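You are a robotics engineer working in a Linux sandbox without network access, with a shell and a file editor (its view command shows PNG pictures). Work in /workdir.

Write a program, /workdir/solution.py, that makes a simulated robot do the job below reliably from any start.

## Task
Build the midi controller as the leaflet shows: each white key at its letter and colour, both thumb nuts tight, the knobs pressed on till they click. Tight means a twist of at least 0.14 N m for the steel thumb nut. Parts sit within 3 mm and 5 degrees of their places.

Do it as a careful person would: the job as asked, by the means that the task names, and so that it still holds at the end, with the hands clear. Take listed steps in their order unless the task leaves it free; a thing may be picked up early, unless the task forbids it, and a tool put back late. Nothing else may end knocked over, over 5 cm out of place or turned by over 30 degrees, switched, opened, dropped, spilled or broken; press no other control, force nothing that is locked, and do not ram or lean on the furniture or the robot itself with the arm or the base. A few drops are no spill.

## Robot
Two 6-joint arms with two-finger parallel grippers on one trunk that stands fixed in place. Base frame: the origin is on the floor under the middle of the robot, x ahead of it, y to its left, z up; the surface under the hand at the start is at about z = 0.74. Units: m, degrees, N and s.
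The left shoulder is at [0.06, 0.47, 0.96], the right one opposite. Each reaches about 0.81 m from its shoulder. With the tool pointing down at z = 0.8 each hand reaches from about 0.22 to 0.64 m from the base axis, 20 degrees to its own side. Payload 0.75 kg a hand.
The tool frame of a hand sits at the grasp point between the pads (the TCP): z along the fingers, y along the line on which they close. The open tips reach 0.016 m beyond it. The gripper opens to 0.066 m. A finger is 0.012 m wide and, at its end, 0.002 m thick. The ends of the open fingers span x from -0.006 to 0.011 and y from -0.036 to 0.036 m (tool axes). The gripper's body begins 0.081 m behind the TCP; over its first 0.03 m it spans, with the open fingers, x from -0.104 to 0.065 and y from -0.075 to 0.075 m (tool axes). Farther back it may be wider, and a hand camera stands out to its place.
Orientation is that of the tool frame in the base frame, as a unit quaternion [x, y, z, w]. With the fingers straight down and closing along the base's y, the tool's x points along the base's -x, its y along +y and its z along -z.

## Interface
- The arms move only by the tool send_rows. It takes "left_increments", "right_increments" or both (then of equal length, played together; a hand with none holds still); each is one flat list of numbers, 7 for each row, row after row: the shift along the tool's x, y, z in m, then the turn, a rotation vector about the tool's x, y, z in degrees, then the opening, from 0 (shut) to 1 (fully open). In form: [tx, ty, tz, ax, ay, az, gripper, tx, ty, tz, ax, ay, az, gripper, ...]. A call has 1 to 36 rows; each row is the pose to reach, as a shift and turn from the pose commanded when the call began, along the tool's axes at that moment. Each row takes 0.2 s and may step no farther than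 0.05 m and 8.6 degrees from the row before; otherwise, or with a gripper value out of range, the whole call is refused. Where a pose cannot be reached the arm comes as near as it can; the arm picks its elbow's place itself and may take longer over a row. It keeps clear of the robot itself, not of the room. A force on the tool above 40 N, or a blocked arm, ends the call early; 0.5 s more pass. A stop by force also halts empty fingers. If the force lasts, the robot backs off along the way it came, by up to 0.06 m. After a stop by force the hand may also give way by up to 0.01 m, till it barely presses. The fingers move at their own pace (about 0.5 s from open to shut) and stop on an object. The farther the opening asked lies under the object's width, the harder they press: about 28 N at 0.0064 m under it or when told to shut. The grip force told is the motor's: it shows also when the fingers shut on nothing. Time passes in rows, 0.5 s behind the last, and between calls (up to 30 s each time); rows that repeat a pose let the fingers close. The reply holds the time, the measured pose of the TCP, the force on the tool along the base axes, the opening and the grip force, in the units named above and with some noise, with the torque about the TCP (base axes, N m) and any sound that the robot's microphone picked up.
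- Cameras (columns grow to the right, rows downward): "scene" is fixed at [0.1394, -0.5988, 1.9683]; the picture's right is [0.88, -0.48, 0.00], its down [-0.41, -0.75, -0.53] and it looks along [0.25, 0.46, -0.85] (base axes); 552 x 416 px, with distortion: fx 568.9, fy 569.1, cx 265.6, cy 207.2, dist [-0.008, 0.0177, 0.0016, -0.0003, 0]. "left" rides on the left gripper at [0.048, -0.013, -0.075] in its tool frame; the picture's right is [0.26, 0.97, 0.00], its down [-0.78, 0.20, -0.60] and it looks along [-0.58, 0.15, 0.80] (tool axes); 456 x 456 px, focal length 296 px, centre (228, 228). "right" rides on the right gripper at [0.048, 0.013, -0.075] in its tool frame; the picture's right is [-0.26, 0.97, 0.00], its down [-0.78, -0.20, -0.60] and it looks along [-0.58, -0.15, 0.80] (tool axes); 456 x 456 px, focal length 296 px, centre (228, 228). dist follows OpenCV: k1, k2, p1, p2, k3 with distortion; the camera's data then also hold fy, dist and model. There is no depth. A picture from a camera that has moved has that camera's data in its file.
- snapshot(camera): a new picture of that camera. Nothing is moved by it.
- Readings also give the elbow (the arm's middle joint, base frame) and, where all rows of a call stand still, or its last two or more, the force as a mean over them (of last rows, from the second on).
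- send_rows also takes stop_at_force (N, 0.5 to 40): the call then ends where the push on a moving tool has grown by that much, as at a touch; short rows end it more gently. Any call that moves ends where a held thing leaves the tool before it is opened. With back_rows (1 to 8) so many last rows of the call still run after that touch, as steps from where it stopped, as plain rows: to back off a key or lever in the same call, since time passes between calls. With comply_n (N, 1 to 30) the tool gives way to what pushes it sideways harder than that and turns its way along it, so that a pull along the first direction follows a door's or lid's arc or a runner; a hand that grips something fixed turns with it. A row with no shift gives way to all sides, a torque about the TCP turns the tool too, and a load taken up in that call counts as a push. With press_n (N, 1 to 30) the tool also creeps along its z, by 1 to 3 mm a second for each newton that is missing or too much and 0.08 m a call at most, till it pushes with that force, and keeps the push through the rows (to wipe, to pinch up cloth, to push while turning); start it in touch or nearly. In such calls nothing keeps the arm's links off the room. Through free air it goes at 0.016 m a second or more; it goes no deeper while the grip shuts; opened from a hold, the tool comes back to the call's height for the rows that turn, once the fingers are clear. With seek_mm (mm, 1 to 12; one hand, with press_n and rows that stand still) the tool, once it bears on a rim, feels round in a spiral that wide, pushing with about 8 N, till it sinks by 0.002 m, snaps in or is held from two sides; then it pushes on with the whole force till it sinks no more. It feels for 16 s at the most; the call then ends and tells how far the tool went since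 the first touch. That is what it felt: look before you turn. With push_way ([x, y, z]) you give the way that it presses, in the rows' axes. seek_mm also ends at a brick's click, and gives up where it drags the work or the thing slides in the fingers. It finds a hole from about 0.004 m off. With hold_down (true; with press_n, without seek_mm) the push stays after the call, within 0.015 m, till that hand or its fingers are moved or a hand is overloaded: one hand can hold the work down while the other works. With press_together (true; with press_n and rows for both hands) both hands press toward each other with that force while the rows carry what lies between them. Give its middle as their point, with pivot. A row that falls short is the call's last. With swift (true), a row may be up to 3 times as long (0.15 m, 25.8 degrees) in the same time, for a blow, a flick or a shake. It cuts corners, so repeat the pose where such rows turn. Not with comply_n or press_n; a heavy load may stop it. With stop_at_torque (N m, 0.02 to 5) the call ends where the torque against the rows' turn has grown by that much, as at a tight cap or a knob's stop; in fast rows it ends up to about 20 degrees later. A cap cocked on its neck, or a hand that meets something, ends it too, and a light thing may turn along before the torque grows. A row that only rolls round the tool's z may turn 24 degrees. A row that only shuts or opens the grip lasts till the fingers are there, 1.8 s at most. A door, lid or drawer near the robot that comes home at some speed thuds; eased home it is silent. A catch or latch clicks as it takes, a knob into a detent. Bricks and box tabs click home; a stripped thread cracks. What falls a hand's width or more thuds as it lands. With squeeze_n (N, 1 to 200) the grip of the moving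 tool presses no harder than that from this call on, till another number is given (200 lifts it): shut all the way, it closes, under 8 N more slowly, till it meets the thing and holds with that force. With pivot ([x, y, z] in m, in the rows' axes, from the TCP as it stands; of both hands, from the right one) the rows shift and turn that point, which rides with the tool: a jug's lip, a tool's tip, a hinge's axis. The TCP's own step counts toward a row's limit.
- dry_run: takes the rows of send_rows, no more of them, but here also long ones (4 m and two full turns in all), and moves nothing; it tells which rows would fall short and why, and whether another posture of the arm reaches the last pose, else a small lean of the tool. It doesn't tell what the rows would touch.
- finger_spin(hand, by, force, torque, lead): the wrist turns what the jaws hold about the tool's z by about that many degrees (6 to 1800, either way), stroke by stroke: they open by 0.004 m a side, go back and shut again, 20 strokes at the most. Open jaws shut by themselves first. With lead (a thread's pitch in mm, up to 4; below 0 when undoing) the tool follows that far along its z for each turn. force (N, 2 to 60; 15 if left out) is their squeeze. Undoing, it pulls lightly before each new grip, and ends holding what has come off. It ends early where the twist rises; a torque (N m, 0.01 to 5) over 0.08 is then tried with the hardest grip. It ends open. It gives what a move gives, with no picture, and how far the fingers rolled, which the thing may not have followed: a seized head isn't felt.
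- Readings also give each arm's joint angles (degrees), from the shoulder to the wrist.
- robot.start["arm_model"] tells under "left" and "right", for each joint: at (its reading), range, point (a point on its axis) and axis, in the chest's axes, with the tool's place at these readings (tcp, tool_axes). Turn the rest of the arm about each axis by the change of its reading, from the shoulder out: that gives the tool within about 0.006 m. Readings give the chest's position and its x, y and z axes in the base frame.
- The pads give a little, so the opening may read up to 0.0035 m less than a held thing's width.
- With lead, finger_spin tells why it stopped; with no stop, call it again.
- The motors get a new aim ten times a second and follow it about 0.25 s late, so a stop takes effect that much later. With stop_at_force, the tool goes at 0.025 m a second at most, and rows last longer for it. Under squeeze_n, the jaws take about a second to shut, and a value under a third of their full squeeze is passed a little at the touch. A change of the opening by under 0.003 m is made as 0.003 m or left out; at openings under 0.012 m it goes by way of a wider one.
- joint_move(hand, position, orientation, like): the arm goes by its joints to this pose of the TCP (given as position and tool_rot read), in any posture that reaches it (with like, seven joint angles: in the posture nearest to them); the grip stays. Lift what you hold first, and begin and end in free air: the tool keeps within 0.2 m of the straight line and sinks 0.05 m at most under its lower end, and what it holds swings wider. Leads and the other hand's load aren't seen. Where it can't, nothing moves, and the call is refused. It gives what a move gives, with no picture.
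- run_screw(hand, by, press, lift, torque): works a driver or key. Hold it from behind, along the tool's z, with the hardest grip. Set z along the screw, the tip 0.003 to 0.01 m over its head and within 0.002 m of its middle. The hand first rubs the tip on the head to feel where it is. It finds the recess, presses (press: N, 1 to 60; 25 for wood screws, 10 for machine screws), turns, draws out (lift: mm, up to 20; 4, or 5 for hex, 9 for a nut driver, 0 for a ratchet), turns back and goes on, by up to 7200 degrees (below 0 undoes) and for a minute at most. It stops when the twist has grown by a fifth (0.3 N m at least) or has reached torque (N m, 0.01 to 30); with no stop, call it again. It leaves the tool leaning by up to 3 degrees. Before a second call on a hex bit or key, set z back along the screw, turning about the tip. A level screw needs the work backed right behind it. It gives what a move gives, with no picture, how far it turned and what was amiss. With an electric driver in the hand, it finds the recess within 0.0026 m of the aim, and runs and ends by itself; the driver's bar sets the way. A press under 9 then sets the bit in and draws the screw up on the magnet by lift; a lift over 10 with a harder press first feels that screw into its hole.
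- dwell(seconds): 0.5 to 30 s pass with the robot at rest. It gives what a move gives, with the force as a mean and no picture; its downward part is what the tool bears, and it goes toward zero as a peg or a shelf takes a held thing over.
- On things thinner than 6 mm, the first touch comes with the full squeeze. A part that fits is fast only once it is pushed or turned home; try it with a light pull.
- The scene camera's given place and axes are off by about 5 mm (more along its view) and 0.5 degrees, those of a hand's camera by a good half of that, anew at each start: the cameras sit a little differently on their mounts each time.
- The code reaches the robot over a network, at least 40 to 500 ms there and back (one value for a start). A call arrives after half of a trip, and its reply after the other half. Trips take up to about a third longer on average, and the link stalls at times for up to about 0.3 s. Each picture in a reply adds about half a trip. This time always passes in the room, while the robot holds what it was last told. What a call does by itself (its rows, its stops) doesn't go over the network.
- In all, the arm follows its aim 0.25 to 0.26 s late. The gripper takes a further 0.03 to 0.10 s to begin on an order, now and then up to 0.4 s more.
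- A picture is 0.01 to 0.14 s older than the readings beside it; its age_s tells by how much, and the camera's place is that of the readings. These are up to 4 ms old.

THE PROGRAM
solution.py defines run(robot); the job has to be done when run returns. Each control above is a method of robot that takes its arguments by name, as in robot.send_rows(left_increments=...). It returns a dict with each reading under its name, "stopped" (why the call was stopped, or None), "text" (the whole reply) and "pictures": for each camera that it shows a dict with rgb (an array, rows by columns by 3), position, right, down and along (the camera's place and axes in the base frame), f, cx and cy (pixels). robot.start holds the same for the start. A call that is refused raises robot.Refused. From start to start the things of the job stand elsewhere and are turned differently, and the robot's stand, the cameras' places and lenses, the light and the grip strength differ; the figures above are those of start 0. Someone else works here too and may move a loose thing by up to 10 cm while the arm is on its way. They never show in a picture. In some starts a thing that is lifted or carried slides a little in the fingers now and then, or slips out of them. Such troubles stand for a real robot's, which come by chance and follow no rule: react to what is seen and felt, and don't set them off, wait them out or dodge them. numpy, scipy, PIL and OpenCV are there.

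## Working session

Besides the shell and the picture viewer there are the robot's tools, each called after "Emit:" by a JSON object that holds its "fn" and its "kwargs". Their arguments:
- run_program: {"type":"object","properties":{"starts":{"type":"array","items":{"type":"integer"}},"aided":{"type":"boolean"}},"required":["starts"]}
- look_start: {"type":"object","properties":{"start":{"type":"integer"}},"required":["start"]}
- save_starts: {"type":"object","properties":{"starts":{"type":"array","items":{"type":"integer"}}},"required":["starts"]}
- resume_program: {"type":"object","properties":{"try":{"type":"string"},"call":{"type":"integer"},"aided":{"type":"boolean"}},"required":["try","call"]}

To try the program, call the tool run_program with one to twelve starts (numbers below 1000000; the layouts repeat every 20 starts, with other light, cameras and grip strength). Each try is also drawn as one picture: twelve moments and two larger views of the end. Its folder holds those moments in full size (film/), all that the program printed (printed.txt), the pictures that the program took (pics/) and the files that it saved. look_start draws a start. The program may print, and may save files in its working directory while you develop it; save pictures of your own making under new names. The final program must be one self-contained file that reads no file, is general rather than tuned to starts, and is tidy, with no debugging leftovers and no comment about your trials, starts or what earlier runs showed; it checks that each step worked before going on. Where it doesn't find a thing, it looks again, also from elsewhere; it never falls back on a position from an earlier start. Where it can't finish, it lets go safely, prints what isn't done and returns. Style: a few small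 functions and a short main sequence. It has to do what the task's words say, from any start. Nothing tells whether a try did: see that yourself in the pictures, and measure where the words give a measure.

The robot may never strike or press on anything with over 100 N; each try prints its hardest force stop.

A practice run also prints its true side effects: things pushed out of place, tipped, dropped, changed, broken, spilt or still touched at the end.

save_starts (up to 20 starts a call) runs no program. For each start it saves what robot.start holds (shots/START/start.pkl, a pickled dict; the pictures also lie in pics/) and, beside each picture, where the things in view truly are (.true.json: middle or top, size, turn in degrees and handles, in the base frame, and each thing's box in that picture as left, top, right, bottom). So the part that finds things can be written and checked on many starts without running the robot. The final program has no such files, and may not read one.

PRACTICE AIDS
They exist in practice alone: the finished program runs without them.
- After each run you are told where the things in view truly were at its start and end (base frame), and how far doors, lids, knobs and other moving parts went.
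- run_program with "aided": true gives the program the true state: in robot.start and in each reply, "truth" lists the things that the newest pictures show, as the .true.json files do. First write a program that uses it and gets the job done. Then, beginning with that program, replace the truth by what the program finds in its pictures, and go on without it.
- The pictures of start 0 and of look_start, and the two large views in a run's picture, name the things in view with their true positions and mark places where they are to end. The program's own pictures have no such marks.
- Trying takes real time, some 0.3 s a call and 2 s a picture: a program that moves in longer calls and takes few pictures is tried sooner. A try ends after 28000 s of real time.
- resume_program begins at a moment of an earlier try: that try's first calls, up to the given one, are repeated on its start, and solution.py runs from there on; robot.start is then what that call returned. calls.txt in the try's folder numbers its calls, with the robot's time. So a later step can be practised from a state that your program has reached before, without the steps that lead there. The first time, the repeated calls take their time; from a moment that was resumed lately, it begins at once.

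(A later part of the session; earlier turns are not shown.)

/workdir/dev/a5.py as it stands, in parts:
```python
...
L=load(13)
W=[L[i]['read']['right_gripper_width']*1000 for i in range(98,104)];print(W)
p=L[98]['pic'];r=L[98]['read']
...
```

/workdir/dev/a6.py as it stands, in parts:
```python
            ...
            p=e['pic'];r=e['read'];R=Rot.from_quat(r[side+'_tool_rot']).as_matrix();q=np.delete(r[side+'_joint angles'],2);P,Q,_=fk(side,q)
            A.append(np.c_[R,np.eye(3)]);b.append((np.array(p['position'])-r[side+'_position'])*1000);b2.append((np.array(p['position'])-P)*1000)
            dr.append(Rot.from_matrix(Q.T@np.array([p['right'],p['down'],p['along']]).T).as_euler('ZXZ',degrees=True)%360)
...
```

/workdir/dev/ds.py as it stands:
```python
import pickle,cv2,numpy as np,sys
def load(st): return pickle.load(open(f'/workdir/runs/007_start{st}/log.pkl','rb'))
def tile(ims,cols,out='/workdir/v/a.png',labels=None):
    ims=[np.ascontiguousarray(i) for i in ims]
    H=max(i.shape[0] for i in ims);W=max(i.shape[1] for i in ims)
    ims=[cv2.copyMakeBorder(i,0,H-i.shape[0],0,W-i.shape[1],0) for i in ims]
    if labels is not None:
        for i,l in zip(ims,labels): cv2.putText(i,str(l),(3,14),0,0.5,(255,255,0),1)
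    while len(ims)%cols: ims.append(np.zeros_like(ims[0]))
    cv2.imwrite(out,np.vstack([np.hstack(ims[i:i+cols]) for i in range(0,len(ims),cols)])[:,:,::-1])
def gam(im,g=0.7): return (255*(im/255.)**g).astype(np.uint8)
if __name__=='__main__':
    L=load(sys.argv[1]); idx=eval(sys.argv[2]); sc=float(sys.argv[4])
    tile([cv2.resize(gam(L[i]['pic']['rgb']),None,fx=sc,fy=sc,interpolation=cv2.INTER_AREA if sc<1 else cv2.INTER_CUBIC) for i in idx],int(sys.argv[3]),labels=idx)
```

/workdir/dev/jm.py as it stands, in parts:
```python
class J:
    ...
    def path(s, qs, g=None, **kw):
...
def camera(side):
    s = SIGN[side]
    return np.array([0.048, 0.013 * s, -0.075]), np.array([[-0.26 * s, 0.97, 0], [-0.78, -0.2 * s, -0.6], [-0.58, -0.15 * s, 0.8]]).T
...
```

```bash
mkdir -p /workdir/src && cd /workdir && cat > src/a_geometry.py <<'E'
"""Builds the MIDI controller from its kit. Lengths are in mm, angles in degrees, poses are 4x4 matrices."""
import itertools

import cv2
import numpy as np
from scipy.optimize import least_squares
from scipy.spatial import ConvexHull
from scipy.spatial.transform import Rotation

# ---------------------------------------------------------------- geometry


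def pose(rot=None, at=(0, 0, 0)):
    T = np.eye(4)
    T[:3, 3] = at
    if rot is not None:
        T[:3, :3] = rot
    return T


def shift(x=0, y=0, z=0):
    return pose(at=(x, y, z))


def turn(axis, angle):
    i, j = {'x': (1, 2), 'y': (2, 0), 'z': (0, 1)}[axis]
    T = np.eye(4)
    T[i, i] = T[j, j] = np.cos(np.radians(angle))
    T[j, i] = np.sin(np.radians(angle))
    T[i, j] = -T[j, i]
    return T


def inv(T):
    return pose(T[:3, :3].T, -T[:3, :3].T @ T[:3, 3])


def apply(T, points):
    return np.asarray(points, float) @ T[:3, :3].T + T[:3, 3]


def step(x):
    """The pose for a shift and a rotation vector."""
    return pose(Rotation.from_rotvec(x[3:], degrees=True).as_matrix(), x[:3])


def gap(A, B):
    """Shift and rotation vector that lead from A to B, in A's axes."""
    D = inv(A) @ B
    return np.r_[D[:3, 3], Rotation.from_matrix(D[:3, :3]).as_rotvec(degrees=True)]


def norm(v):
    return np.linalg.norm(v, axis=-1)


def unit(v):
    return np.asarray(v, float) / np.maximum(norm(v), 1e-9)[..., None]


def heading(T):
    return np.degrees(np.arctan2(T[1, 0], T[0, 0]))


def wrap(angle):
    return (angle + 180) % 360 - 180


def rect(x0, x1, y0, y1):
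    return [(x0, y0), (x1, y0), (x1, y1), (x0, y1)]


def circle(x, y, radius, n=16):
    a = np.arange(n) * 2 * np.pi / n
    return np.c_[x + radius * np.cos(a), y + radius * np.sin(a)]


def lifted(outline, z):
    return np.c_[outline, np.full(len(outline), z)]


E
cat > src/b_vision.py <<'E'
# ---------------------------------------------------------------- fitting models to pictures

FOCAL, CENTRE, SIZE = 295.9, 228.0, 456
FINGER = [[(7.3, 0, 16.5), (-2.8, 0, 16.5), (7.3, 1.5, 16.5), (20.6, 28.5, -45), (-24, 2, -45), (-24, 28, -45), (12, 5, -45)],
          [(27, 6, -45), (27.5, 24, -44.5), (32, 6, -53), (32, 24, -53), (-10, 5, -70), (-10, 40, -70), (20, 40, -45),
           (22, 6, -68), (22, 40, -68)]]


class Shape:
    """A rigid thing: convex blocks that hide what is behind them, and the edges that a camera sees of it."""

    def __init__(self):
        self.blocks, self.corners, self.rods = [], [], []
        self.edges = np.zeros((0, 9))

    def block(self, outline, z0, z1):
        corners = np.r_[lifted(outline, z0), lifted(outline, z1)]
        self.corners.append(corners)
        self.blocks.append(np.unique(ConvexHull(corners).equations.round(6), axis=0))

    def edge(self, a, b, contrast=(0, 0, 0), spacing=2.5):
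        """contrast: the colour on the left of a -> b less the one on its right; zero takes any edge."""
        a, b = np.array(a, float), np.array(b, float)
        n = max(1, int(norm(b - a) / spacing))
        along = (np.arange(n)[:, None] + 1) / (n + 1)
        self.edges = np.r_[self.edges, np.c_[a + along * (b - a), np.tile(np.r_[unit(b - a), unit(contrast)], (n, 1))]]

    def loop(self, outline, z, contrast=(0, 0, 0), spacing=2.5):
        corners = lifted(outline, z)
        for a, b in zip(corners, np.roll(corners, -1, 0)):
            self.edge(a, b, contrast, spacing)

    def outline(self, eye):
        """All edges, with the flanks of upright round rods as they are seen from eye."""
        rows = [self.edges]
        for x, y, radius, z0, z1, contrast in self.rods:
            to = eye[:2] - (x, y)
            if norm(to) > 2 * radius:
                z = np.arange(z0 + 1, z1 - 0.5, 1.5)
                for s in (-1, 1):
                    a = np.arctan2(to[1], to[0]) + s * np.arccos(radius / norm(to))
                    row = np.tile(np.r_[x + radius * np.cos(a), y + radius * np.sin(a), 0, 0, 0, s, unit(contrast)], (len(z), 1))
                    row[:, 2] = z
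                    rows.append(row)
        return np.vstack(rows)

    def hides(self, eye, points, swell=-0.15):
        hidden = np.zeros(len(points), bool)
        for planes in self.blocks:
            near = planes[:, :3] @ eye + planes[:, 3] - swell
            far = points @ planes[:, :3].T + planes[:, 3] - swell
            cut = near / np.where(abs(near - far) < 1e-9, 1e-9, near - far)
            enter = np.where(near > 0, np.where(far < 0, cut, 2), 0).max(1)
            leave = np.where((near <= 0) & (far > 0), cut, 1).min(1)
            hidden |= enter < leave
        return hidden


def pixel(points):
    return CENTRE + FOCAL * points[..., :2] / np.maximum(points[..., 2:], 1)


def finger_mask(mount, opening, margin):
    mask = np.zeros((SIZE, SIZE), np.uint8)
    for piece, s in itertools.product(FINGER, (-1, 1)):
        corners = (np.array(piece) + (0, opening / 2, 0)) * (1, s, 1)
        cv2.fillConvexPoly(mask, cv2.convexHull(pixel(apply(inv(mount), corners)).round().astype(np.int32)), 1)
    return cv2.dilate(mask, cv2.getStructuringElement(cv2.MORPH_ELLIPSE, (2 * margin + 1,) * 2)) > 0


class View:
    """A picture with the camera's pose and the pixels that the fingers cover."""

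    def __init__(self, rgb, camera, covered):
        self.rgb, self.camera, self.covered = rgb.astype(np.float32), camera, covered
        self.smooth = cv2.GaussianBlur(self.rgb, (0, 0), 0.7)

    def colours(self, uv, image=None):
        flat = np.ascontiguousarray(uv.reshape(len(uv), -1, 2), np.float32)
        found = cv2.remap(self.smooth if image is None else image, flat, None, cv2.INTER_LINEAR, borderMode=cv2.BORDER_REPLICATE)
        return found.reshape(uv.shape[:-1] + (-1,))

    def shows(self, points, others=()):
        """Which of these points (base frame) are in the picture, clear of the fingers and of other things."""
        local = apply(inv(self.camera), points)
        uv = pixel(local)
        ok = (local[:, 2] > 20) & (abs(uv - CENTRE).max(1) < CENTRE - 4)
        ok[ok] = ~self.covered[tuple(uv[ok].round().astype(int).T[::-1])]
        for shape, T in others:
            ok[ok] = ~shape.hides(apply(inv(T), self.camera[:3, 3]), apply(inv(T), points[ok]), 1.0)
        return ok

    def edges(self, shape, T, others=()):
        """The shape's edge samples that should be visible when it stands at T."""
        eye = apply(inv(T), self.camera[:3, 3])
        rows = shape.outline(eye)
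        rows = rows[self.shows(apply(T, rows[:, :3]), others)]
        return rows[~shape.hides(eye, rows[:, :3])]

    def project(self, rows, T):
        """Pixels of edge samples, their normals toward the edge's left, and how the pixels move with a step of T."""
        M = inv(self.camera) @ T
        local = apply(M, rows[:, :3])
        uv = pixel(local)
        slope = np.concatenate([np.broadcast_to(np.eye(2), (len(rows), 2, 2)), -(local[:, :2] / local[:, 2:])[..., None]], 2)
        slope = slope @ M[:3, :3] * (FOCAL / local[:, 2, None, None])
        tangent = unit(np.einsum('nij,nj->ni', slope, rows[:, 3:6]))
        motion = np.concatenate([slope, np.cross(rows[:, None, :3], slope) * np.pi / 180], 2)
        return uv, tangent[:, ::-1] * (1, -1), motion


def strength(change, level, contrast):
    """How well a change of colour across an edge matches the expected contrast, from 0 to 1."""
    size = np.where(contrast.any(-1), (change * contrast).sum(-1), norm(change))
    return np.maximum(size, 0) / (level + 30)


def edge_candidates(view, uv, normal, contrast, reach):
    """Offsets and weights of the colour steps within reach pixels to both sides of each edge sample."""
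    s = np.arange(-reach - 2, reach + 3.0)
    line = uv[:, None] + s[:, None] * normal[:, None]
    profile = sum(view.colours(line + k * normal[:, None, ::-1] * (1, -1)) for k in (-1.5, 0, 1.5)) / 3
    change = (profile[:, 2:] - profile[:, :-2]) / 2
    size = strength(change, 0, contrast[:, None])
    a, b, c = size[:, :-2], size[:, 1:-1], size[:, 2:]
    offset = s[2:-2] + np.clip((c - a) / (2 * np.maximum(2 * b - a - c, 1e-6)), -0.5, 0.5)
    b = b * 30 / (profile[:, 2:-2].mean(2) + 30)
    return offset, ((size[:, 1:-1] >= a) & (size[:, 1:-1] > c)) * b ** 2 / (b ** 2 + 0.05 ** 2)


def slide(view, shape, T, span, swing, others=()):
    """Coarse search: the shift within span and the turn within swing, both level, at which most edges match."""
    rows = view.edges(shape, T, others)
    if len(rows) < 10:
        return T
    rows = rows[::1 + len(rows) // 160]
    uv, normal, motion = view.project(rows, T)
    level = T[:3, :3].T
    scale = [norm(motion[:, :, :3] @ level[:, 0]).mean(), norm(motion[:, :, 3:] @ level[:, 2]).max()]
    pitch = max(2.0, span * scale[0] / 10)
    blurred = cv2.GaussianBlur(view.rgb, (0, 0), 0.6 * pitch)
    table = np.dstack([np.gradient(blurred, axis=1) * pitch, np.gradient(blurred, axis=0) * pitch, blurred.mean(2)])
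    table[view.covered, :6] = 0
    grid = [np.linspace(-r, r, 2 * int(np.ceil(r * k / pitch)) + 1) for r, k in ((span, scale[0]), (swing, scale[1] / 1.5))]
    best = (-1, None)
    for angle in grid[1]:
        moves = np.array([np.r_[level @ (x, y, 0), level[:, 2] * angle] for x in grid[0] for y in grid[0]])
        at = np.clip(uv + np.einsum('nij,kj->kni', motion, moves), 0, SIZE - 1).round().astype(int)
        found = table[at[..., 1], at[..., 0]]
        size = strength(found[..., :3] * normal[:, :1] + found[..., 3:6] * normal[:, 1:], found[..., 6], rows[:, 6:])
        score = (size / (size + 0.15)).mean(1)
        if score.max() > best[0]:
            best = (score.max(), moves[score.argmax()])
    return T @ step(best[1])


class Fit:
    """A fitted pose, the share and number of edge samples that agree with it, and its information matrix."""

    def __init__(self, T, share=0.0, count=0, info=np.zeros((6, 6))):
        self.T, self.share, self.count, self.info = T, share, count, info


def fit(view, shape, T, prior, spread, others=(), reaches=(8, 4, 2)):
    """Moves T till the shape's edges lie on the picture's; spread tells how far it may stray from prior."""
    hold = np.diag(1 / np.array(spread, float) ** 2)
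    for reach in reaches:
        rows = view.edges(shape, T, others)
        if len(rows) < 8:
            return Fit(T)
        uv, normal, motion = view.project(rows, T)
        J = np.einsum('ni,nij->nj', normal, motion)
        offset, weight = edge_candidates(view, uv, normal, rows[:, 6:], reach + 1)
        x, start, each = np.zeros(6), gap(prior, T), np.arange(len(rows))
        for width in reach * np.array([0.8, 0.6, 0.45, 0.35]):
            miss = offset - (J @ x)[:, None]
            match = weight / (1 + (miss / width) ** 2) ** 2
            pick = match.argmax(1)
            w = match[each, pick] * 0.25
            info = J.T @ (J * w[:, None])
            x = np.linalg.solve(info + hold, J.T @ (w * offset[each, pick]) - hold @ start)
        T = T @ step(x)
    agree = (weight * (abs(offset - (J @ x)[:, None]) < 1.2)).max(1)
    result = Fit(T, agree.mean(), agree.sum(), info)
    result.found = rows, uv + normal * offset[each, pick, None], normal, w  # DEV
    return result


E
cat > dev/lib.py <<'E'
import glob,pickle,sys,os,time
for _f in sorted(glob.glob('/workdir/src/*.py')):
    if os.path.basename(_f)<os.environ.get('UPTO','z'): exec(compile(open(_f).read(),_f,'exec'))
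from ds import load,tile,gam
np.set_printoptions(suppress=True,precision=2,linewidth=170)
def given(p): return pose(Rotation.from_matrix(np.array([p['right'],p['down'],p['along']]).T).as_matrix(),np.array(p['position'])*1000)
def nominal_mount(side):
    s={'left':-1,'right':1}[side]
    return shift(48.2,12.75*s,-74.6)@turn('z',-90+14.85*s)@turn('x',36.68)@turn('z',180)
def draw(view,items,sc=2,others=(),mask=False):
    im=cv2.resize(gam(view.rgb.astype(np.uint8)),None,fx=sc,fy=sc,interpolation=cv2.INTER_CUBIC)
    if mask:
        m=cv2.resize(view.covered.astype(np.uint8),None,fx=sc,fy=sc); cv2.drawContours(im,cv2.findContours(m,cv2.RETR_LIST,cv2.CHAIN_APPROX_NONE)[0],-1,(255,0,255),1)
    for k,(shape,T) in enumerate(items):
        rows=view.edges(shape,T,others)
        if not len(rows): continue
        uv,n,_=view.project(rows,T)
        for p in (uv+0.5)*sc-0.5: cv2.circle(im,tuple((p*16).round().astype(int)),12,[(0,255,255),(255,255,0),(255,0,255),(0,255,0)][k%4],-1,cv2.LINE_AA,4)
    return im
E
cat > dev/casem.py <<'E'
from lib import *
LABELS=[(200,50,50),(235,130,45),(235,200,55),(80,170,70),(50,165,165),(60,100,190),(150,70,185),(230,100,150)]
P0=dict(ck_in=94.7,ck_out=116.5,ck_f=-86.2,ck_r=77.6,ck_z=38,lab_x=-80.8,lab_z=16.6,lab_w=6,lab_l=5.5,wf_f=-59.7,wf_r=-48.1,wf_z=16.7,bf_f=2.5,bf_r=12.8,bf_z=16.2,g_f=51.6,g_r=67.8,g_z=16.8,inner=94.7,wall_f=71,wall_r=77,wall_z=36,bar_f=-86,bar_r=-75,pitch=23.5)
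def case_shape(P):
    P=type('P',(),P); s=Shape()
    for y0,y1 in((P.ck_in,P.ck_out),(-P.ck_out,-P.ck_in)):
        s.block(rect(P.ck_f,P.ck_r,y0,y1),0,P.ck_z)
    for k in (1,-1):
        o=[(P.ck_f,k*P.ck_in),(P.ck_f,k*P.ck_out),(P.ck_r,k*P.ck_out),(P.ck_r,k*P.ck_in)]
        o=lifted(o if k<0 else o[::-1],P.ck_z)
        for i in range(4):
            s.edge(o[i],o[(i+1)%4],(1,-0.8,-0.2) if i<3 else (1,0,-0.5),4)
    for x0,x1,z,c in((P.wf_f,P.wf_r,P.wf_z,(1,-.5,-.5)),(P.bf_f,P.bf_r,P.bf_z,(1,-.5,-.5)),(P.g_f,P.g_r,P.g_z,(1,1,1))):
        s.block(rect(x0,x1,-P.inner,P.inner),5,z); s.loop(rect(x0,x1,-P.inner,P.inner),z,c)
    s.block(rect(P.wall_f,P.wall_r,-P.inner,P.inner),0,P.wall_z)
    s.block(rect(P.bar_f,P.bar_r,-P.inner,P.inner),0,P.lab_z)
    for k,c in enumerate(LABELS):
        y=(3.5-k)*P.pitch
        s.loop(rect(P.lab_x-P.lab_l,P.lab_x+P.lab_l,y-P.lab_w,y+P.lab_w),P.lab_z,np.array(c)-0.7*np.mean(c),2.5)
    return s
if __name__=='__main__':
    st=int(sys.argv[1]);L=load(st);S=case_shape(P0);out=[];ids=eval(sys.argv[2])
    org={13:(525,-60),15:(475,-60),9:(475,-10)}[st]
    for i in ids:
        e=L[i];v=View(e['pic']['rgb'],given(e['pic']),finger_mask(nominal_mount(e['side']),66,10))
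        T0=shift(*org,749);t=time.time()
        T=slide(v,S,T0,40,9);f=fit(v,S,T,T0,[30,30,20,6,6,6],reaches=(16,10,6,4,2))
        print(i,round(f.share,2),int(f.count),gap(T0,f.T),round(time.time()-t,2))
        out.append(draw(v,[(S,f.T)],1,mask=True))
    tile(out,4,labels=ids)
E
python3 dev/casem.py 13 "range(0,12)"
```

```text
0 0.88 555 [ 2.72  0.25 -5.51  4.15 -3.78 -3.2 ] 0.18
1 0.91 385 [  1.02 -13.6    8.35   3.52  -4.95  -3.91] 0.13
2 0.34 233 [-18.   -17.37 -20.05  -5.07  -0.45  -6.64] 0.14
3 0.78 401 [ 3.37 -6.91  2.07  3.81 -3.76 -3.69] 0.15
4 0.8 546 [ 1.76 -1.74 -6.19  4.42 -3.38 -4.02] 0.19
5 0.46 238 [-0.99 30.75  4.3   1.7   1.26 -5.47] 0.22
6 0.87 479 [  9.02   2.65 -10.21   5.13  -4.01  -2.69] 0.16
7 0.82 542 [  4.08 -18.6   10.75   3.33  -4.85  -4.89] 0.19
8 0.82 482 [-2.64 -4.03 -5.85  4.46 -3.8  -4.87] 0.24
9 0.86 462 [ -5.75 -14.04   1.93   3.73  -3.97  -5.61] 0.18
10 0.87 523 [ 6.52  3.3  -7.11  4.58 -4.27 -3.89] 0.16
11 0.88 444 [11.03 -8.34 11.47  3.34 -5.17 -3.81] 0.15
```

View /workdir/v/a.png

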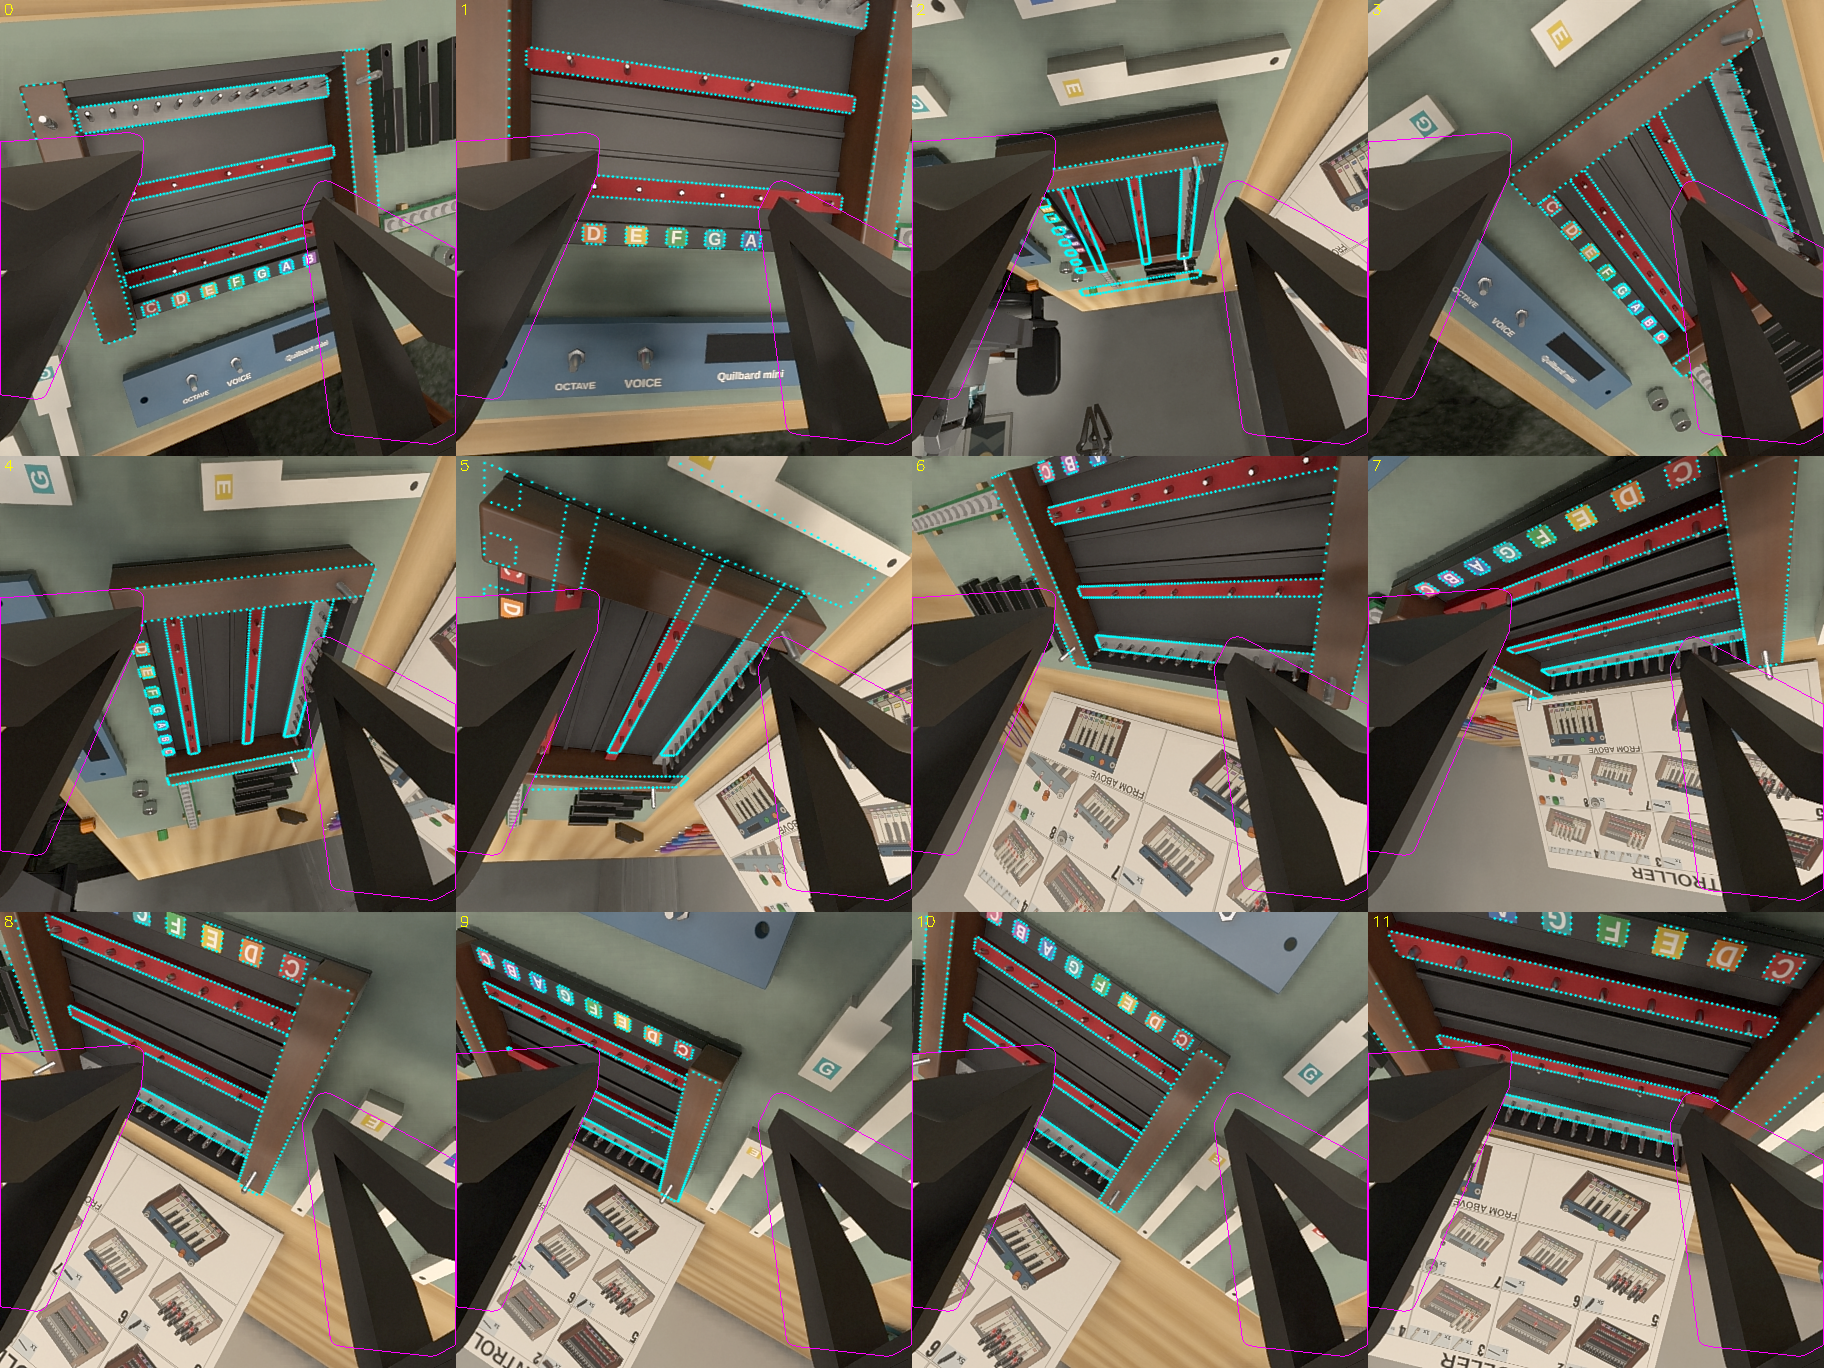

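```bash
cd /workdir && cat > src/c_kinematics.py <<'E'
# ---------------------------------------------------------------- arm kinematics

SIGN = {'left': -1, 'right': 1}
UPPER, FORE, HAND, CRANK = 305.86, 300.0, 199.64, 11.227
DOWN = turn('y', 180)


def shoulder(side):
    return np.array([60.0, -470.0 * SIGN[side], 960.0])


def joint_frames(side, q):
    """The frames behind each of the six joints; the last one is the tool's."""
    s = SIGN[side]
    links = (pose(at=shoulder(side)) @ turn('z', s * q[0]), turn('y', q[1] + CRANK), shift(z=UPPER) @ turn('y', q[2] - CRANK),
             shift(z=FORE) @ turn('z', s * q[3]), turn('y', q[4]), turn('z', s * q[5]) @ shift(z=HAND))
    return list(itertools.accumulate(links, np.matmul))


def forward(side, q):
    return joint_frames(side, q)[-1]


def stretch(side, T):
    return norm(T[:3, 3] - HAND * T[:3, 2] - shoulder(side))


def inverse(side, T):
    wrist = T[:3, 3] - HAND * T[:3, 2] - shoulder(side)
    d = np.clip(norm(wrist), 50, UPPER + FORE - 0.5)
    bend = np.degrees(np.arccos((d * d - UPPER ** 2 - FORE ** 2) / (2 * UPPER * FORE)))
    up = np.degrees(np.arctan2(norm(wrist[:2]), wrist[2]) - np.arccos((d * d + UPPER ** 2 - FORE ** 2) / (2 * UPPER * d)))
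    azimuth = np.degrees(np.arctan2(wrist[1], wrist[0]))
    R = inv(turn('z', azimuth) @ turn('y', up + bend)) @ T
    a, b, c = np.degrees([np.arctan2(R[1, 2], R[0, 2]), np.arccos(np.clip(R[2, 2], -1, 1)), np.arctan2(R[2, 1], -R[2, 0])])
    s = SIGN[side]
    return np.array([s * azimuth, up - CRANK, bend + CRANK, s * a, b, s * c])


E
cat > dev/b1.py <<'E'
from casem import *
ORG={13:(525,-60),15:(475,-60),9:(475,-10)}
def bias(L,side):
    return np.mean([np.array(e['pic']['position'])*1000-apply(pose(Rotation.from_quat(e['read'][side+'_tool_rot']).as_matrix(),np.array(e['read'][side+'_position'])*1000),nominal_mount(side)[:3,3]) for e in L if e['side']==side],0)
def joints(e,b): return inverse(e['side'],pose(at=-b)@given(e['pic'])@inv(nominal_mount(e['side'])))
def cam(side,q,x): return forward(side,q+x[:6])@nominal_mount(side)@step(x[6:12])
if __name__=='__main__':
  S=case_shape(P0);D=[]
  for st in (13,15,9):
    L=load(st)
    for side,ids in(('left',range(16)),('right',range(46,68))):
        b=bias(L,side);Q={i:joints(L[i],b) for i in ids};x=np.r_[np.zeros(12),ORG[st],0];M=finger_mask(nominal_mount(side),66,12)
        case=lambda x:shift(x[12],x[13],749)@turn('z',x[14])
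        for it in range(3):
            F={}
            for i in ids:
                v=View(L[i]['pic']['rgb'],cam(side,Q[i],x),M);T0=case(x)
                f=fit(v,S,slide(v,S,T0,40,9) if it==0 else T0,T0,[30,30,20,6,6,6],reaches=(16,10,6,4,2) if it<2 else (8,4,2))
                if f.share>0.65: F[i]=(inv(v.camera)@f.T,f)
            o=least_squares(lambda x:np.r_[np.hstack([gap(inv(cam(side,Q[i],x))@case(x),F[i][0])*[1,1,1,3,3,3] for i in F]),x[:12]/3],x,loss='soft_l1');x=o.x
        r=o.fun[:-12].reshape(-1,6)/[1,1,1,3,3,3]
        print(st,side,len(F),x,'\n    rms',r.std(0))
        D+=[dict(st=st,side=side,i=i,q=Q[i],qc=L[i]['q'],M=F[i][0],info=F[i][1].info,x=x) for i in F]
  pickle.dump(D,open('/workdir/dev/b1.pkl','wb'))
E
python3 dev/b1.py
```

```text
13 left 16 [  0.     0.2   -0.59   6.06   0.12   0.35  -0.36  -3.28  -2.06   0.16   0.03  -0.   508.55 -82.6   -2.35] 
    rms [0.79 0.93 0.7  0.2  0.29 0.16]
13 right 22 [ -0.     0.2   -0.03  -2.16   0.06   1.12   0.72  -0.39  -0.55  -0.05  -0.03   0.54 529.   -66.78  -0.56] 
    rms [0.45 0.55 0.59 0.25 0.42 0.16]
15 left 16 [ -0.     0.54  -0.44  -3.04   1.07  -0.88  -1.09   2.21   7.38  -0.12  -1.05   1.52 481.12 -52.09   0.55] 
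    rms [0.5  0.65 1.05 0.22 0.36 0.16]
15 right 22 [ -0.     0.04  -0.1   -1.39  -0.34  -3.29  -1.58  -2.56   1.74   0.15   0.61  -0.82 480.19 -64.4   -0.51] 
    rms [0.44 0.52 0.57 0.26 0.36 0.18]
9 left 16 [  0.     0.42  -0.27  -3.55   0.55  -2.46  -0.21   0.75  11.34   0.13  -1.41   1.92 481.9   -0.91   0.84] 
    rms [0.57 0.8  0.7  0.18 0.33 0.11]
9 right 22 [ -0.     0.37  -0.35  -0.02   2.53   0.78   4.19  -1.08   2.57  -0.13   1.01  -1.05 467.31  -9.03  -0.08] 
    rms [0.44 0.58 0.48 0.28 0.33 0.2 ]
```

```bash
cd /workdir && cat >> dev/lib.py <<'E'
def bundle(make,P,free,obs,iters=3,prior=3.0,bloom=True,verbose=True,reaches=(4,2)):
    """obs: list of dict(view,T,others,spread[,prior]); refines geometry P[free] with per-view poses eliminated."""
    P=dict(P);P0=dict(P)
    for it in range(iters):
        S=make(P);Sd=[]
        for k in free:
            Q=dict(P);Q[k]+=1e-3;Sd.append(make(Q))
        n=len(free)+1;H=np.zeros((n,n));g=np.zeros(n);E=[];sh=[]
        for o in obs:
            v=o['view'];sp=o.get('spread',[10,10,10,3,3,3]);f=fit(v,S,o['T'],o.get('prior',o['T']),sp,o.get('others',()),reaches=reaches);o['T']=f.T;o['fit']=f
            if not f.count: continue
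            eye=apply(inv(f.T),v.camera[:3,3]);allr=S.outline(eye)
            rows,found,normal,w=f.found
            idx=np.array([np.argmin(norm(allr[:,:6]-r[:6])) for r in rows])
            uv,nn,m=v.project(allr[idx],f.T);e=((found-uv)*normal).sum(1);J=np.einsum('ni,nij->nj',normal,m)
            G=np.zeros((len(e),n))
            for j,sd in enumerate(Sd):
                a=sd.outline(eye)
                if len(a)==len(allr): G[:,j]=((v.project(a[idx],f.T)[0]-uv)*normal).sum(1)/1e-3
            if bloom:
                c=v.colours(np.stack([found+1.5*normal,found-1.5*normal],1)).mean(2);G[:,-1]=(c[:,1]-c[:,0])/(c.sum(1)+20)*2
            A=np.linalg.inv(J.T@(J*w[:,None])+np.diag(1/np.array(sp,float)**2));B=J.T@(G*w[:,None])
            H+=G.T@(G*w[:,None])-B.T@A@B;g+=G.T@(w*e)-B.T@A@(J.T@(w*e)-gap(o.get('prior',f.T),f.T)/np.array(sp,float)**2);E.append(np.sqrt((w*e*e).sum()/w.sum()));sh.append(f.share)
        H+=np.eye(n)/prior**2;g[:-1]-=np.array([P[k]-P0[k] for k in free])/prior**2
        d=np.linalg.solve(H,g)
        for k,x in zip(free,d): P[k]+=x
    sd=np.sqrt(np.diag(np.linalg.inv(H)))
    if verbose: print('rms',np.mean(E).round(3),'share',np.mean(sh).round(3),'bloom',d[-1].round(2),' '.join(f'{k}={P[k]:.2f}'+(f'({s:.1f})' if s>0.1 else '') for k,s in zip(free,sd)))
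    return P
E
cat > dev/b2.py <<'E'
from b1 import *
D=pickle.load(open('/workdir/dev/b1.pkl','rb'));Ls={st:load(st) for st in ORG}
free=[k for k in P0 if k not in('pitch','ck_z','g_f','wall_f','wall_r','wall_z','bar_f','bar_r')]
for grp in [(st,side) for st in ORG for side in('left','right')]+[None]:
    obs=[dict(view=View(Ls[d['st']][d['i']]['pic']['rgb'],np.eye(4),finger_mask(nominal_mount(d['side']),66,14)),T=d['M']) for d in D if grp in(None,(d['st'],d['side']))]
    print(grp);P=bundle(case_shape,P0,free,obs)
E
python3 dev/b2.py
```

```text
(13, 'left')
rms 0.237 share 0.896 bloom 0.23 ck_in=95.31(0.2) ck_out=117.75(0.2) ck_f=-87.05(0.5) ck_r=78.03(0.4) lab_x=-80.63(0.4) lab_z=18.11(0.3) lab_w=6.02 lab_l=4.99 wf_f=-60.32(0.3) wf_r=-48.50(0.3) wf_z=18.67(0.3) bf_f=2.63(0.2) bf_r=12.44(0.2) bf_z=18.62(0.3) g_r=67.23(0.2) g_z=18.49(0.4) inner=94.42(0.2)
(13, 'right')
rms 0.165 share 0.92 bloom 0.12 ck_in=95.48(0.2) ck_out=117.62(0.2) ck_f=-87.18(0.3) ck_r=78.10(0.3) lab_x=-80.72(0.2) lab_z=18.11(0.3) lab_w=6.00 lab_l=5.02 wf_f=-60.33(0.2) wf_r=-48.60(0.2) wf_z=18.65(0.2) bf_f=2.60(0.1) bf_r=12.33(0.1) bf_z=18.70(0.2) g_r=67.18(0.1) g_z=18.55(0.3) inner=94.38(0.2)
(15, 'left')
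rms 0.34 share 0.831 bloom 0.48 ck_in=95.33(0.2) ck_out=117.60(0.3) ck_f=-86.87(0.5) ck_r=77.75(0.4) lab_x=-80.49(0.4) lab_z=17.84(0.3) lab_w=6.06(0.1) lab_l=4.82(0.1) wf_f=-60.26(0.3) wf_r=-48.25(0.3) wf_z=18.34(0.4) bf_f=2.51(0.2) bf_r=12.46(0.2) bf_z=18.58(0.4) g_r=67.15(0.2) g_z=18.14(0.5) inner=94.48(0.3)
(15, 'right')
rms 0.173 share 0.914 bloom 0.16 ck_in=95.66(0.2) ck_out=117.79(0.2) ck_f=-87.26(0.3) ck_r=78.15(0.3) lab_x=-80.71(0.2) lab_z=18.33(0.3) lab_w=6.02 lab_l=4.99 wf_f=-60.35(0.2) wf_r=-48.60(0.2) wf_z=18.80(0.3) bf_f=2.58(0.1) bf_r=12.36(0.1) bf_z=18.78(0.3) g_r=67.17(0.1) g_z=18.64(0.3) inner=94.44(0.2)
(9, 'left')
rms 0.206 share 0.892 bloom 0.16 ck_in=95.25(0.2) ck_out=117.55(0.2) ck_f=-86.84(0.4) ck_r=77.95(0.3) lab_x=-80.54(0.3) lab_z=17.84(0.2) lab_w=6.04 lab_l=4.96 wf_f=-60.23(0.3) wf_r=-48.39(0.3) wf_z=18.43(0.3) bf_f=2.62(0.2) bf_r=12.43(0.2) bf_z=18.48(0.3) g_r=67.22(0.1) g_z=18.26(0.4) inner=94.41(0.2)
(9, 'right')
rms 0.207 share 0.905 bloom 0.23 ck_in=95.50(0.2) ck_out=117.69(0.2) ck_f=-87.27(0.3) ck_r=78.08(0.4) lab_x=-80.74(0.3) lab_z=18.21(0.3) lab_w=6.02 lab_l=5.00 wf_f=-60.42(0.2) wf_r=-48.57(0.2) wf_z=18.69(0.3) bf_f=2.58(0.2) bf_r=12.38(0.2) bf_z=18.67(0.3) g_r=67.20(0.1) g_z=18.52(0.3) inner=94.46(0.2)
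None
rms 0.217 share 0.897 bloom 0.18 ck_in=95.40 ck_out=117.65 ck_f=-87.09(0.2) ck_r=78.06(0.1) lab_x=-80.65(0.1) lab_z=18.10(0.1) lab_w=6.03 lab_l=5.00 wf_f=-60.31 wf_r=-48.49 wf_z=18.62(0.1) bf_f=2.60 bf_r=12.41 bf_z=18.63(0.1) g_r=67.21 g_z=18.46(0.1) inner=94.41
```

```bash
cd /workdir && sed -i 's/^P0=dict(.*/P0=dict(ck_in=95.4,ck_out=117.65,ck_f=-87.1,ck_r=78.05,ck_z=38,lab_x=-80.65,lab_z=18.1,lab_w=6,lab_l=5,wf_f=-60.35,wf_r=-48.5,wf_z=18.65,bf_f=2.55,bf_r=12.45,bf_z=18.65,g_f=51.6,g_r=67.2,g_z=18.5,inner=94.45,wall_f=71,wall_r=77,wall_z=36,bar_f=-86,bar_r=-75,pitch=23.5)/' dev/casem.py && python3 dev/b1.py && cat > dev/b3.py <<'E'
from b1 import *
D=pickle.load(open('/workdir/dev/b1.pkl','rb'))
def grav(side,q):
    F=joint_frames(side,q);s=SIGN[side]
    ax=[F[0][:3,2]*s,F[1][:3,1],F[2][:3,1],F[3][:3,2]*s,F[4][:3,1],F[5][:3,2]*s]
    at=[F[0][:3,3],F[1][:3,3],F[2][:3,3],F[3][:3,3],F[4][:3,3],F[4][:3,3]]
    ms=[(0.8,apply(F[1],(0,0,200)),1),(0.75,apply(F[2],(0,0,170)),2),(0.9,apply(F[4],(0,0,90)),4)]
    return np.array([sum(np.cross(p-at[j],(0,0,-9.81e-3*m))@ax[j] for m,p,k in ms if k>=j) for j in range(6)])
for d in D:
    d['g']=grav(d['side'],d['q']);e=d['qc']-d['q'];d['e']=e
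    c=np.linalg.inv(d['info']+np.eye(6)*1e-3)+np.diag([.1,.1,.1,.03,.03,.03])**2; d['W']=np.linalg.cholesky(np.linalg.inv(c)).T
print(np.mean([d['g'] for d in D],0),np.std([d['g'] for d in D],0),np.mean([d['e'] for d in D],0),np.std([d['e'] for d in D],0))
def run(use,show=True):
  tot=[]
  for st in ORG:
    for side in('left','right'):
        d=[x for x in D if x['st']==st and x['side']==side]
        def cam2(e,x):
            q=e['q']+x[:6]
            if 'sag' in use:q=q+x[15:21]*e['g']
            if 'play' in use:q=q+x[21:27]*np.tanh((e['e']-[0,-1.3,-.4,0,0,0])/[.1,.3,.15,.05,.05,.1])
            if 'gain' in use:q=q+x[27:33]*(e['q']-[0,50,50,0,70,0])/60
            T=forward(side,q)@nominal_mount(side)@step(x[6:12])
            if 'base' in use: T=pose(at=shoulder(side))@step(np.r_[0,0,x[33],x[34:36],0])@pose(at=-shoulder(side))@T
            if 'z' in use: T=shift(z=x[33])@T
            return T
        case=lambda x:shift(x[12],x[13],749)@turn('z',x[14])
        x=np.r_[d[0]['x'],np.zeros(21)]
        R=lambda x:[gap(e['M'],inv(cam2(e,x))@case(x)) for e in d]
        o=least_squares(lambda x:np.r_[np.hstack([e['W']@r for e,r in zip(d,R(x))]),x[:12]/5,x[15:]/5],x);x=o.x
        r=np.array(R(x));tot.append(o.cost*2/len(d)/6)
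        if show: print(st,side,'chi2',round(tot[-1],1),r.std(0),x[:12],'\n      ',*[x[a:b] for n,a,b in(('sag',15,21),('play',21,27),('gain',27,33),('base',33,36),('z',33,34)) if n in use])
  print(use,np.round(tot,1))
if __name__=='__main__':
  for u in ([],['z'],['z','sag'],['z','play'],['z','gain'],['base']): run(u,False)
  run(['z','sag','play'])
E
python3 dev/b3.py
```

```text
13 left 16 [ -0.     0.05  -0.22   6.04   0.18   0.6   -0.68  -1.93  -5.57   0.13  -0.02   0.01 506.74 -81.07  -2.25] 
    rms [0.29 0.34 0.31 0.09 0.12 0.04]
13 right 22 [ -0.     0.     0.27  -2.15   0.14   1.39   0.98   0.58  -2.37  -0.01  -0.04   0.54 527.61 -67.73  -0.79] 
    rms [0.2  0.2  0.28 0.09 0.12 0.04]
15 left 16 [ -0.     0.52  -0.37  -2.92   1.39  -0.52  -1.74   3.44   4.37  -0.08  -1.03   1.71 479.27 -50.92   0.69] 
    rms [0.26 0.3  0.29 0.08 0.14 0.09]
15 right 22 [ -0.     0.17  -0.22  -1.37  -0.06  -2.81  -1.26  -1.38  -0.95   0.07   0.63  -0.87 479.16 -65.11  -0.91] 
    rms [0.4  0.48 0.36 0.11 0.14 0.07]
9 left 16 [  0.     0.35  -0.03  -3.48   0.72  -2.26  -0.34   1.73   8.24   0.09  -1.44   1.93 479.97   0.46   0.98] 
    rms [0.18 0.3  0.25 0.08 0.14 0.05]
9 right 22 [  0.     0.26  -0.29  -0.01   2.71   0.86   4.17  -0.2    1.05  -0.09   1.02  -0.96 466.66  -9.73  -0.21] 
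    rms [0.25 0.22 0.22 0.1  0.09 0.05]
[0.   9.02 3.86 0.05 0.17 0.  ] [0.   0.86 0.2  0.21 0.13 0.  ] [-0.02 -0.39  0.52  0.08 -0.41  0.11] [0.2  0.66 0.57 0.51 0.34 0.47]
[] [1.  0.8 0.6 1.8 0.7 0.8]
['z'] [1.  0.7 0.6 1.5 0.7 0.8]
['z', 'sag'] [0.9 0.6 0.5 1.  0.6 0.8]
['z', 'play'] [0.9 0.6 0.6 1.5 0.6 0.6]
['z', 'gain'] [0.9 0.6 0.4 1.2 0.6 0.6]
['base'] [0.4 0.5 0.5 0.3 0.6 0.6]
13 left chi2 0.7 [0.12 0.25 0.19 0.09 0.09 0.06] [ 0.    0.15 -0.35  6.18  0.34  0.84 -1.02 -0.46 -8.33  0.07 -0.    0.06] 
       [-0.   -0.    0.01 -0.53 -0.46 -0.  ] [-0.    0.02  0.    0.01  0.01 -0.11] [-2.76]
13 right chi2 0.5 [0.14 0.18 0.23 0.09 0.11 0.03] [-0.    0.12 -0.11 -2.19  0.18  1.28  0.97  0.34 -1.84  0.01 -0.05  0.51] 
       [-0.   -0.02  0.09  0.18  0.14  0.  ] [ 0.01 -0.02  0.03 -0.    0.   -0.  ] [-0.66]
15 left chi2 0.5 [0.14 0.27 0.22 0.14 0.15 0.08] [-0.    0.74 -0.63 -2.95  1.37 -0.31 -1.84  3.1   5.14 -0.06 -1.03  1.62] 
       [-0.   -0.03  0.07  0.28 -0.13 -0.  ] [-0.   -0.01  0.   -0.01  0.01 -0.02] [0.39]
15 right chi2 1.0 [0.13 0.24 0.16 0.12 0.13 0.04] [ 0.    0.15 -0.25 -1.55 -0.2  -2.74 -1.56 -2.72  1.6   0.19  0.81 -1.13] 
       [ 0.   -0.02  0.06  0.68  0.63  0.  ] [0.   0.   0.01 0.01 0.02 0.02] [1.84]
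9 left chi2 0.5 [0.13 0.29 0.21 0.11 0.13 0.05] [ 0.    0.42 -0.41 -3.46  0.73 -2.13 -0.34  1.81  8.46  0.13 -1.49  1.92] 
       [ 0.   -0.02  0.12  0.07 -0.14  0.  ] [ 0.01 -0.02  0.   -0.   -0.01 -0.02] [-0.99]
9 right chi2 0.5 [0.13 0.17 0.19 0.1  0.08 0.03] [-0.01  0.23 -0.42 -0.08  2.79  1.32  3.69  0.15  0.68 -0.09  1.33 -1.37] 
       [ 0.   -0.    0.   -0.13 -0.06 -0.  ] [-0.02 -0.    0.12 -0.04 -0.02 -0.01] [-1.25]
['z', 'sag', 'play'] [0.7 0.5 0.5 1.  0.5 0.5]
```

```bash
cd /workdir && sed -i 's#x\[:12\]/5,x\[15:\]/5#x[:12]/[2,1,1,4,2,3,2,2,5,.3,.3,.3],x[15:]/5#' dev/b3.py && python3 - <<'E'
import sys;sys.path.insert(0,'dev')
from b3 import *
run(['base'])
run(['base','sag'],False);run(['base','play'],False);run(['base','gain'],False)
E
```

```text
[0.   9.02 3.86 0.05 0.17 0.  ] [0.   0.86 0.2  0.21 0.13 0.  ] [-0.02 -0.39  0.52  0.08 -0.41  0.11] [0.2  0.66 0.57 0.51 0.34 0.47]
13 left chi2 0.4 [0.16 0.2  0.18 0.07 0.09 0.06] [ 0.    0.48 -0.18  6.23  0.11  0.83 -0.97 -1.42 -6.56  0.15 -0.01  0.01] 
       [-1.19 -0.11 -0.59]
13 right chi2 0.5 [0.14 0.19 0.19 0.08 0.11 0.03] [-0.   -0.28  0.2  -2.24  0.25  1.7   0.56  0.6  -2.46 -0.02  0.22  0.17] 
       [-0.87 -0.02  0.3 ]
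15 left chi2 0.6 [0.2  0.29 0.26 0.14 0.15 0.09] [ 0.   -0.17 -0.2  -2.93  1.31 -2.21 -3.26  3.    5.32 -0.1   0.07  0.15] 
       [0.26 0.45 0.3 ]
15 right chi2 0.3 [0.1  0.15 0.16 0.09 0.1  0.03] [ 0.   -0.52 -0.14 -1.64  0.08 -4.2  -0.29 -1.33 -0.74  0.12 -0.02 -0.06] 
       [-1.58  0.04  0.68]
9 left chi2 0.7 [0.12 0.32 0.23 0.09 0.14 0.05] [-0.   -0.08  0.12 -3.45  0.73 -4.48 -2.15  1.67  8.49  0.09 -0.08  0.04] 
       [-1.1   0.21  0.1 ]
9 right chi2 0.7 [0.13 0.21 0.21 0.11 0.1  0.03] [-0.    0.61 -0.31 -0.12  2.76 -0.51  5.22  0.31  0.54 -0.09  0.27  0.07] 
       [-0.96  0.4  -0.08]
['base'] [0.4 0.5 0.6 0.3 0.7 0.7]
['base', 'sag'] [0.4 0.5 0.5 0.3 0.6 0.7]
['base', 'play'] [0.4 0.4 0.6 0.3 0.6 0.5]
['base', 'gain'] [0.4 0.5 0.5 0.3 0.6 0.6]
```

```bash
cd /workdir && cat > dev/b4.py <<'E'
from b1 import *
D=pickle.load(open('/workdir/dev/b1.pkl','rb'));OUT={}
for st in ORG:
    L=load(st);case=shift(*ORG[st],749.9)
    for side in('left','right'):
        d=[x for x in D if x['st']==st and x['side']==side];b=bias(L,side)
        for e in d:
            c=np.linalg.inv(e['info']+np.eye(6)*1e-3)+np.diag([.1,.1,.1,.03,.03,.03])**2; e['W']=np.linalg.cholesky(np.linalg.inv(c)).T
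        tool=lambda q,x:pose(at=shoulder(side))@step(x[12:])@pose(at=-shoulder(side))@forward(side,q+x[:6])
        mount=lambda x:nominal_mount(side)@step(x[6:12])
        o=least_squares(lambda x:np.r_[np.hstack([e['W']@gap(e['M'],inv(tool(e['q'],x)@mount(x))@case) for e in d]),x/[.01,1,1,4,2,3,2,2,5,.3,.3,.3,30,30,1,.5,.5,5]],np.zeros(18));x=o.x
        print(st,side,x)
        for i,e in enumerate(L):
            if e['side']==side: T=tool(joints(e,b),x);OUT[st,i]=dict(tool=T,mount=mount(x),cam=T@mount(x),case=case)
pickle.dump(OUT,open('/workdir/dev/cal.pkl','wb'))
E
python3 dev/b4.py; cat >> dev/lib.py <<'E'
_L={}
def dsview(st,i,margin=4):
    if 'cal' not in _L: _L['cal']=pickle.load(open('/workdir/dev/cal.pkl','rb'))
    if st not in _L: _L[st]=load(st)
    c=_L['cal'][st,i];e=_L[st][i]
    v=View(e['pic']['rgb'],c['cam'],finger_mask(c['mount'],e['read'][e['side']+'_gripper_width']*1000,margin));v.cal=c;v.truth=e['truth'];return v
def plan_view(v,T,xr,yr,res,grid=10):
    """picture of plane z=0 of T; x to the right, y up"""
    X,Y=np.meshgrid(np.arange(xr[0],xr[1],res),np.arange(yr[1],yr[0],-res))
    uv=pixel(apply(inv(v.camera)@T,np.dstack([X,Y,0*X]))).astype(np.float32)
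    im=gam(np.clip(cv2.remap(v.rgb,uv,None,cv2.INTER_CUBIC),0,255))
    for x in np.arange(np.ceil(xr[0]/grid)*grid,xr[1],grid):
        u=int((x-xr[0])/res);im[-5:,u]=(0,255,255);cv2.putText(im,'%d'%x,(u-8,im.shape[0]-7),0,0.3,(0,255,255))
    for y in np.arange(np.ceil(yr[0]/grid)*grid,yr[1],grid):
        u=min(int((yr[1]-y)/res),len(im)-1);im[u,:5]=(0,255,255);cv2.putText(im,'%d'%y,(6,u+3),0,0.3,(0,255,255))
    return im
E
python3 - <<'E'
import sys;sys.path.insert(0,'/workdir/dev')
from lib import *
T={}
for st in (13,15,9):
  T[st]={}
  for i in range(104):
    tr=dsview(st,i).truth
    for t in (tr['things'] if isinstance(tr,dict) else tr): T[st][(t['name'],tuple(t['centre']))]=t
  if st==13:
    for t in T[st].values(): print(t['name'],t['centre'],t['size'],t['yaw'],t['tilt'])
pickle.dump(T,open('/workdir/dev/truth.pkl','wb'))
E
```

```text
13 left [-0.    0.43 -0.17  6.23  0.12  0.83 -0.96 -1.48 -6.53  0.14 -0.01  0.01 -0.91  4.71 -0.15 -0.05 -0.55  1.99]
13 right [ 0.   -0.27  0.2  -2.24  0.25  1.7   0.56  0.61 -2.47 -0.02  0.22  0.17  2.17  2.26  0.   -0.01  0.29  0.65]
15 left [ 0.   -0.08 -0.23 -2.93  1.32 -2.21 -3.28  3.16  5.19 -0.08  0.07  0.16  3.35 -2.53  0.48  0.37  0.22 -0.9 ]
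15 right [ 0.   -0.49 -0.14 -1.64  0.08 -4.2  -0.3  -1.33 -0.75  0.12 -0.02 -0.06  0.22  1.19 -0.59  0.05  0.67  0.51]
9 left [ 0.   -0.07  0.12 -3.45  0.72 -4.48 -2.15  1.68  8.48  0.09 -0.08  0.04  4.2  -2.65 -0.17  0.2   0.09 -1.1 ]
9 right [ 0.    0.58 -0.31 -0.12  2.77 -0.51  5.22  0.3   0.56 -0.09  0.27  0.07  9.39 -0.94 -0.03  0.38 -0.06  0.09]
contact strip [0.45, -0.3, 0.762] [0.188, 0.02, 0.009] -90.0 0
low c key [0.567, 0.203, 0.756] [0.022, 0.14, 0.015] -90.0 0
black key [0.565, -0.22, 0.761] [0.012, 0.094, 0.025] -90.0 0
d key [0.402, 0.151, 0.756] [0.022, 0.14, 0.015] -90.0 0
black key [0.565, -0.261, 0.761] [0.012, 0.094, 0.025] -90.0 0
e key [0.567, 0.099, 0.756] [0.022, 0.14, 0.015] -90.0 0
f key [0.366, 0.359, 0.747] [0.022, 0.14, 0.015] 112.0 0
black key [0.565, -0.302, 0.761] [0.012, 0.094, 0.025] -90.0 0
g key [0.359, 0.111, 0.756] [0.022, 0.14, 0.015] 85.0 0
black key [0.565, -0.343, 0.761] [0.012, 0.094, 0.025] -90.0 0
a key [0.567, 0.151, 0.756] [0.022, 0.14, 0.015] -90.0 0
black key [0.645, -0.474, 0.752] [0.012, 0.094, 0.025] -136.0 0
b key [0.402, 0.203, 0.756] [0.022, 0.14, 0.015] -90.0 0
high c key [0.559, 0.364, 0.747] [0.022, 0.14, 0.015] -127.0 0
control rail [0.367, -0.06, 0.768] [0.236, 0.046, 0.023] -90.0 0
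steel thumb nut [0.394, -0.233, 0.757] [0.021, 0.021, 0.016] -78.0 0
```

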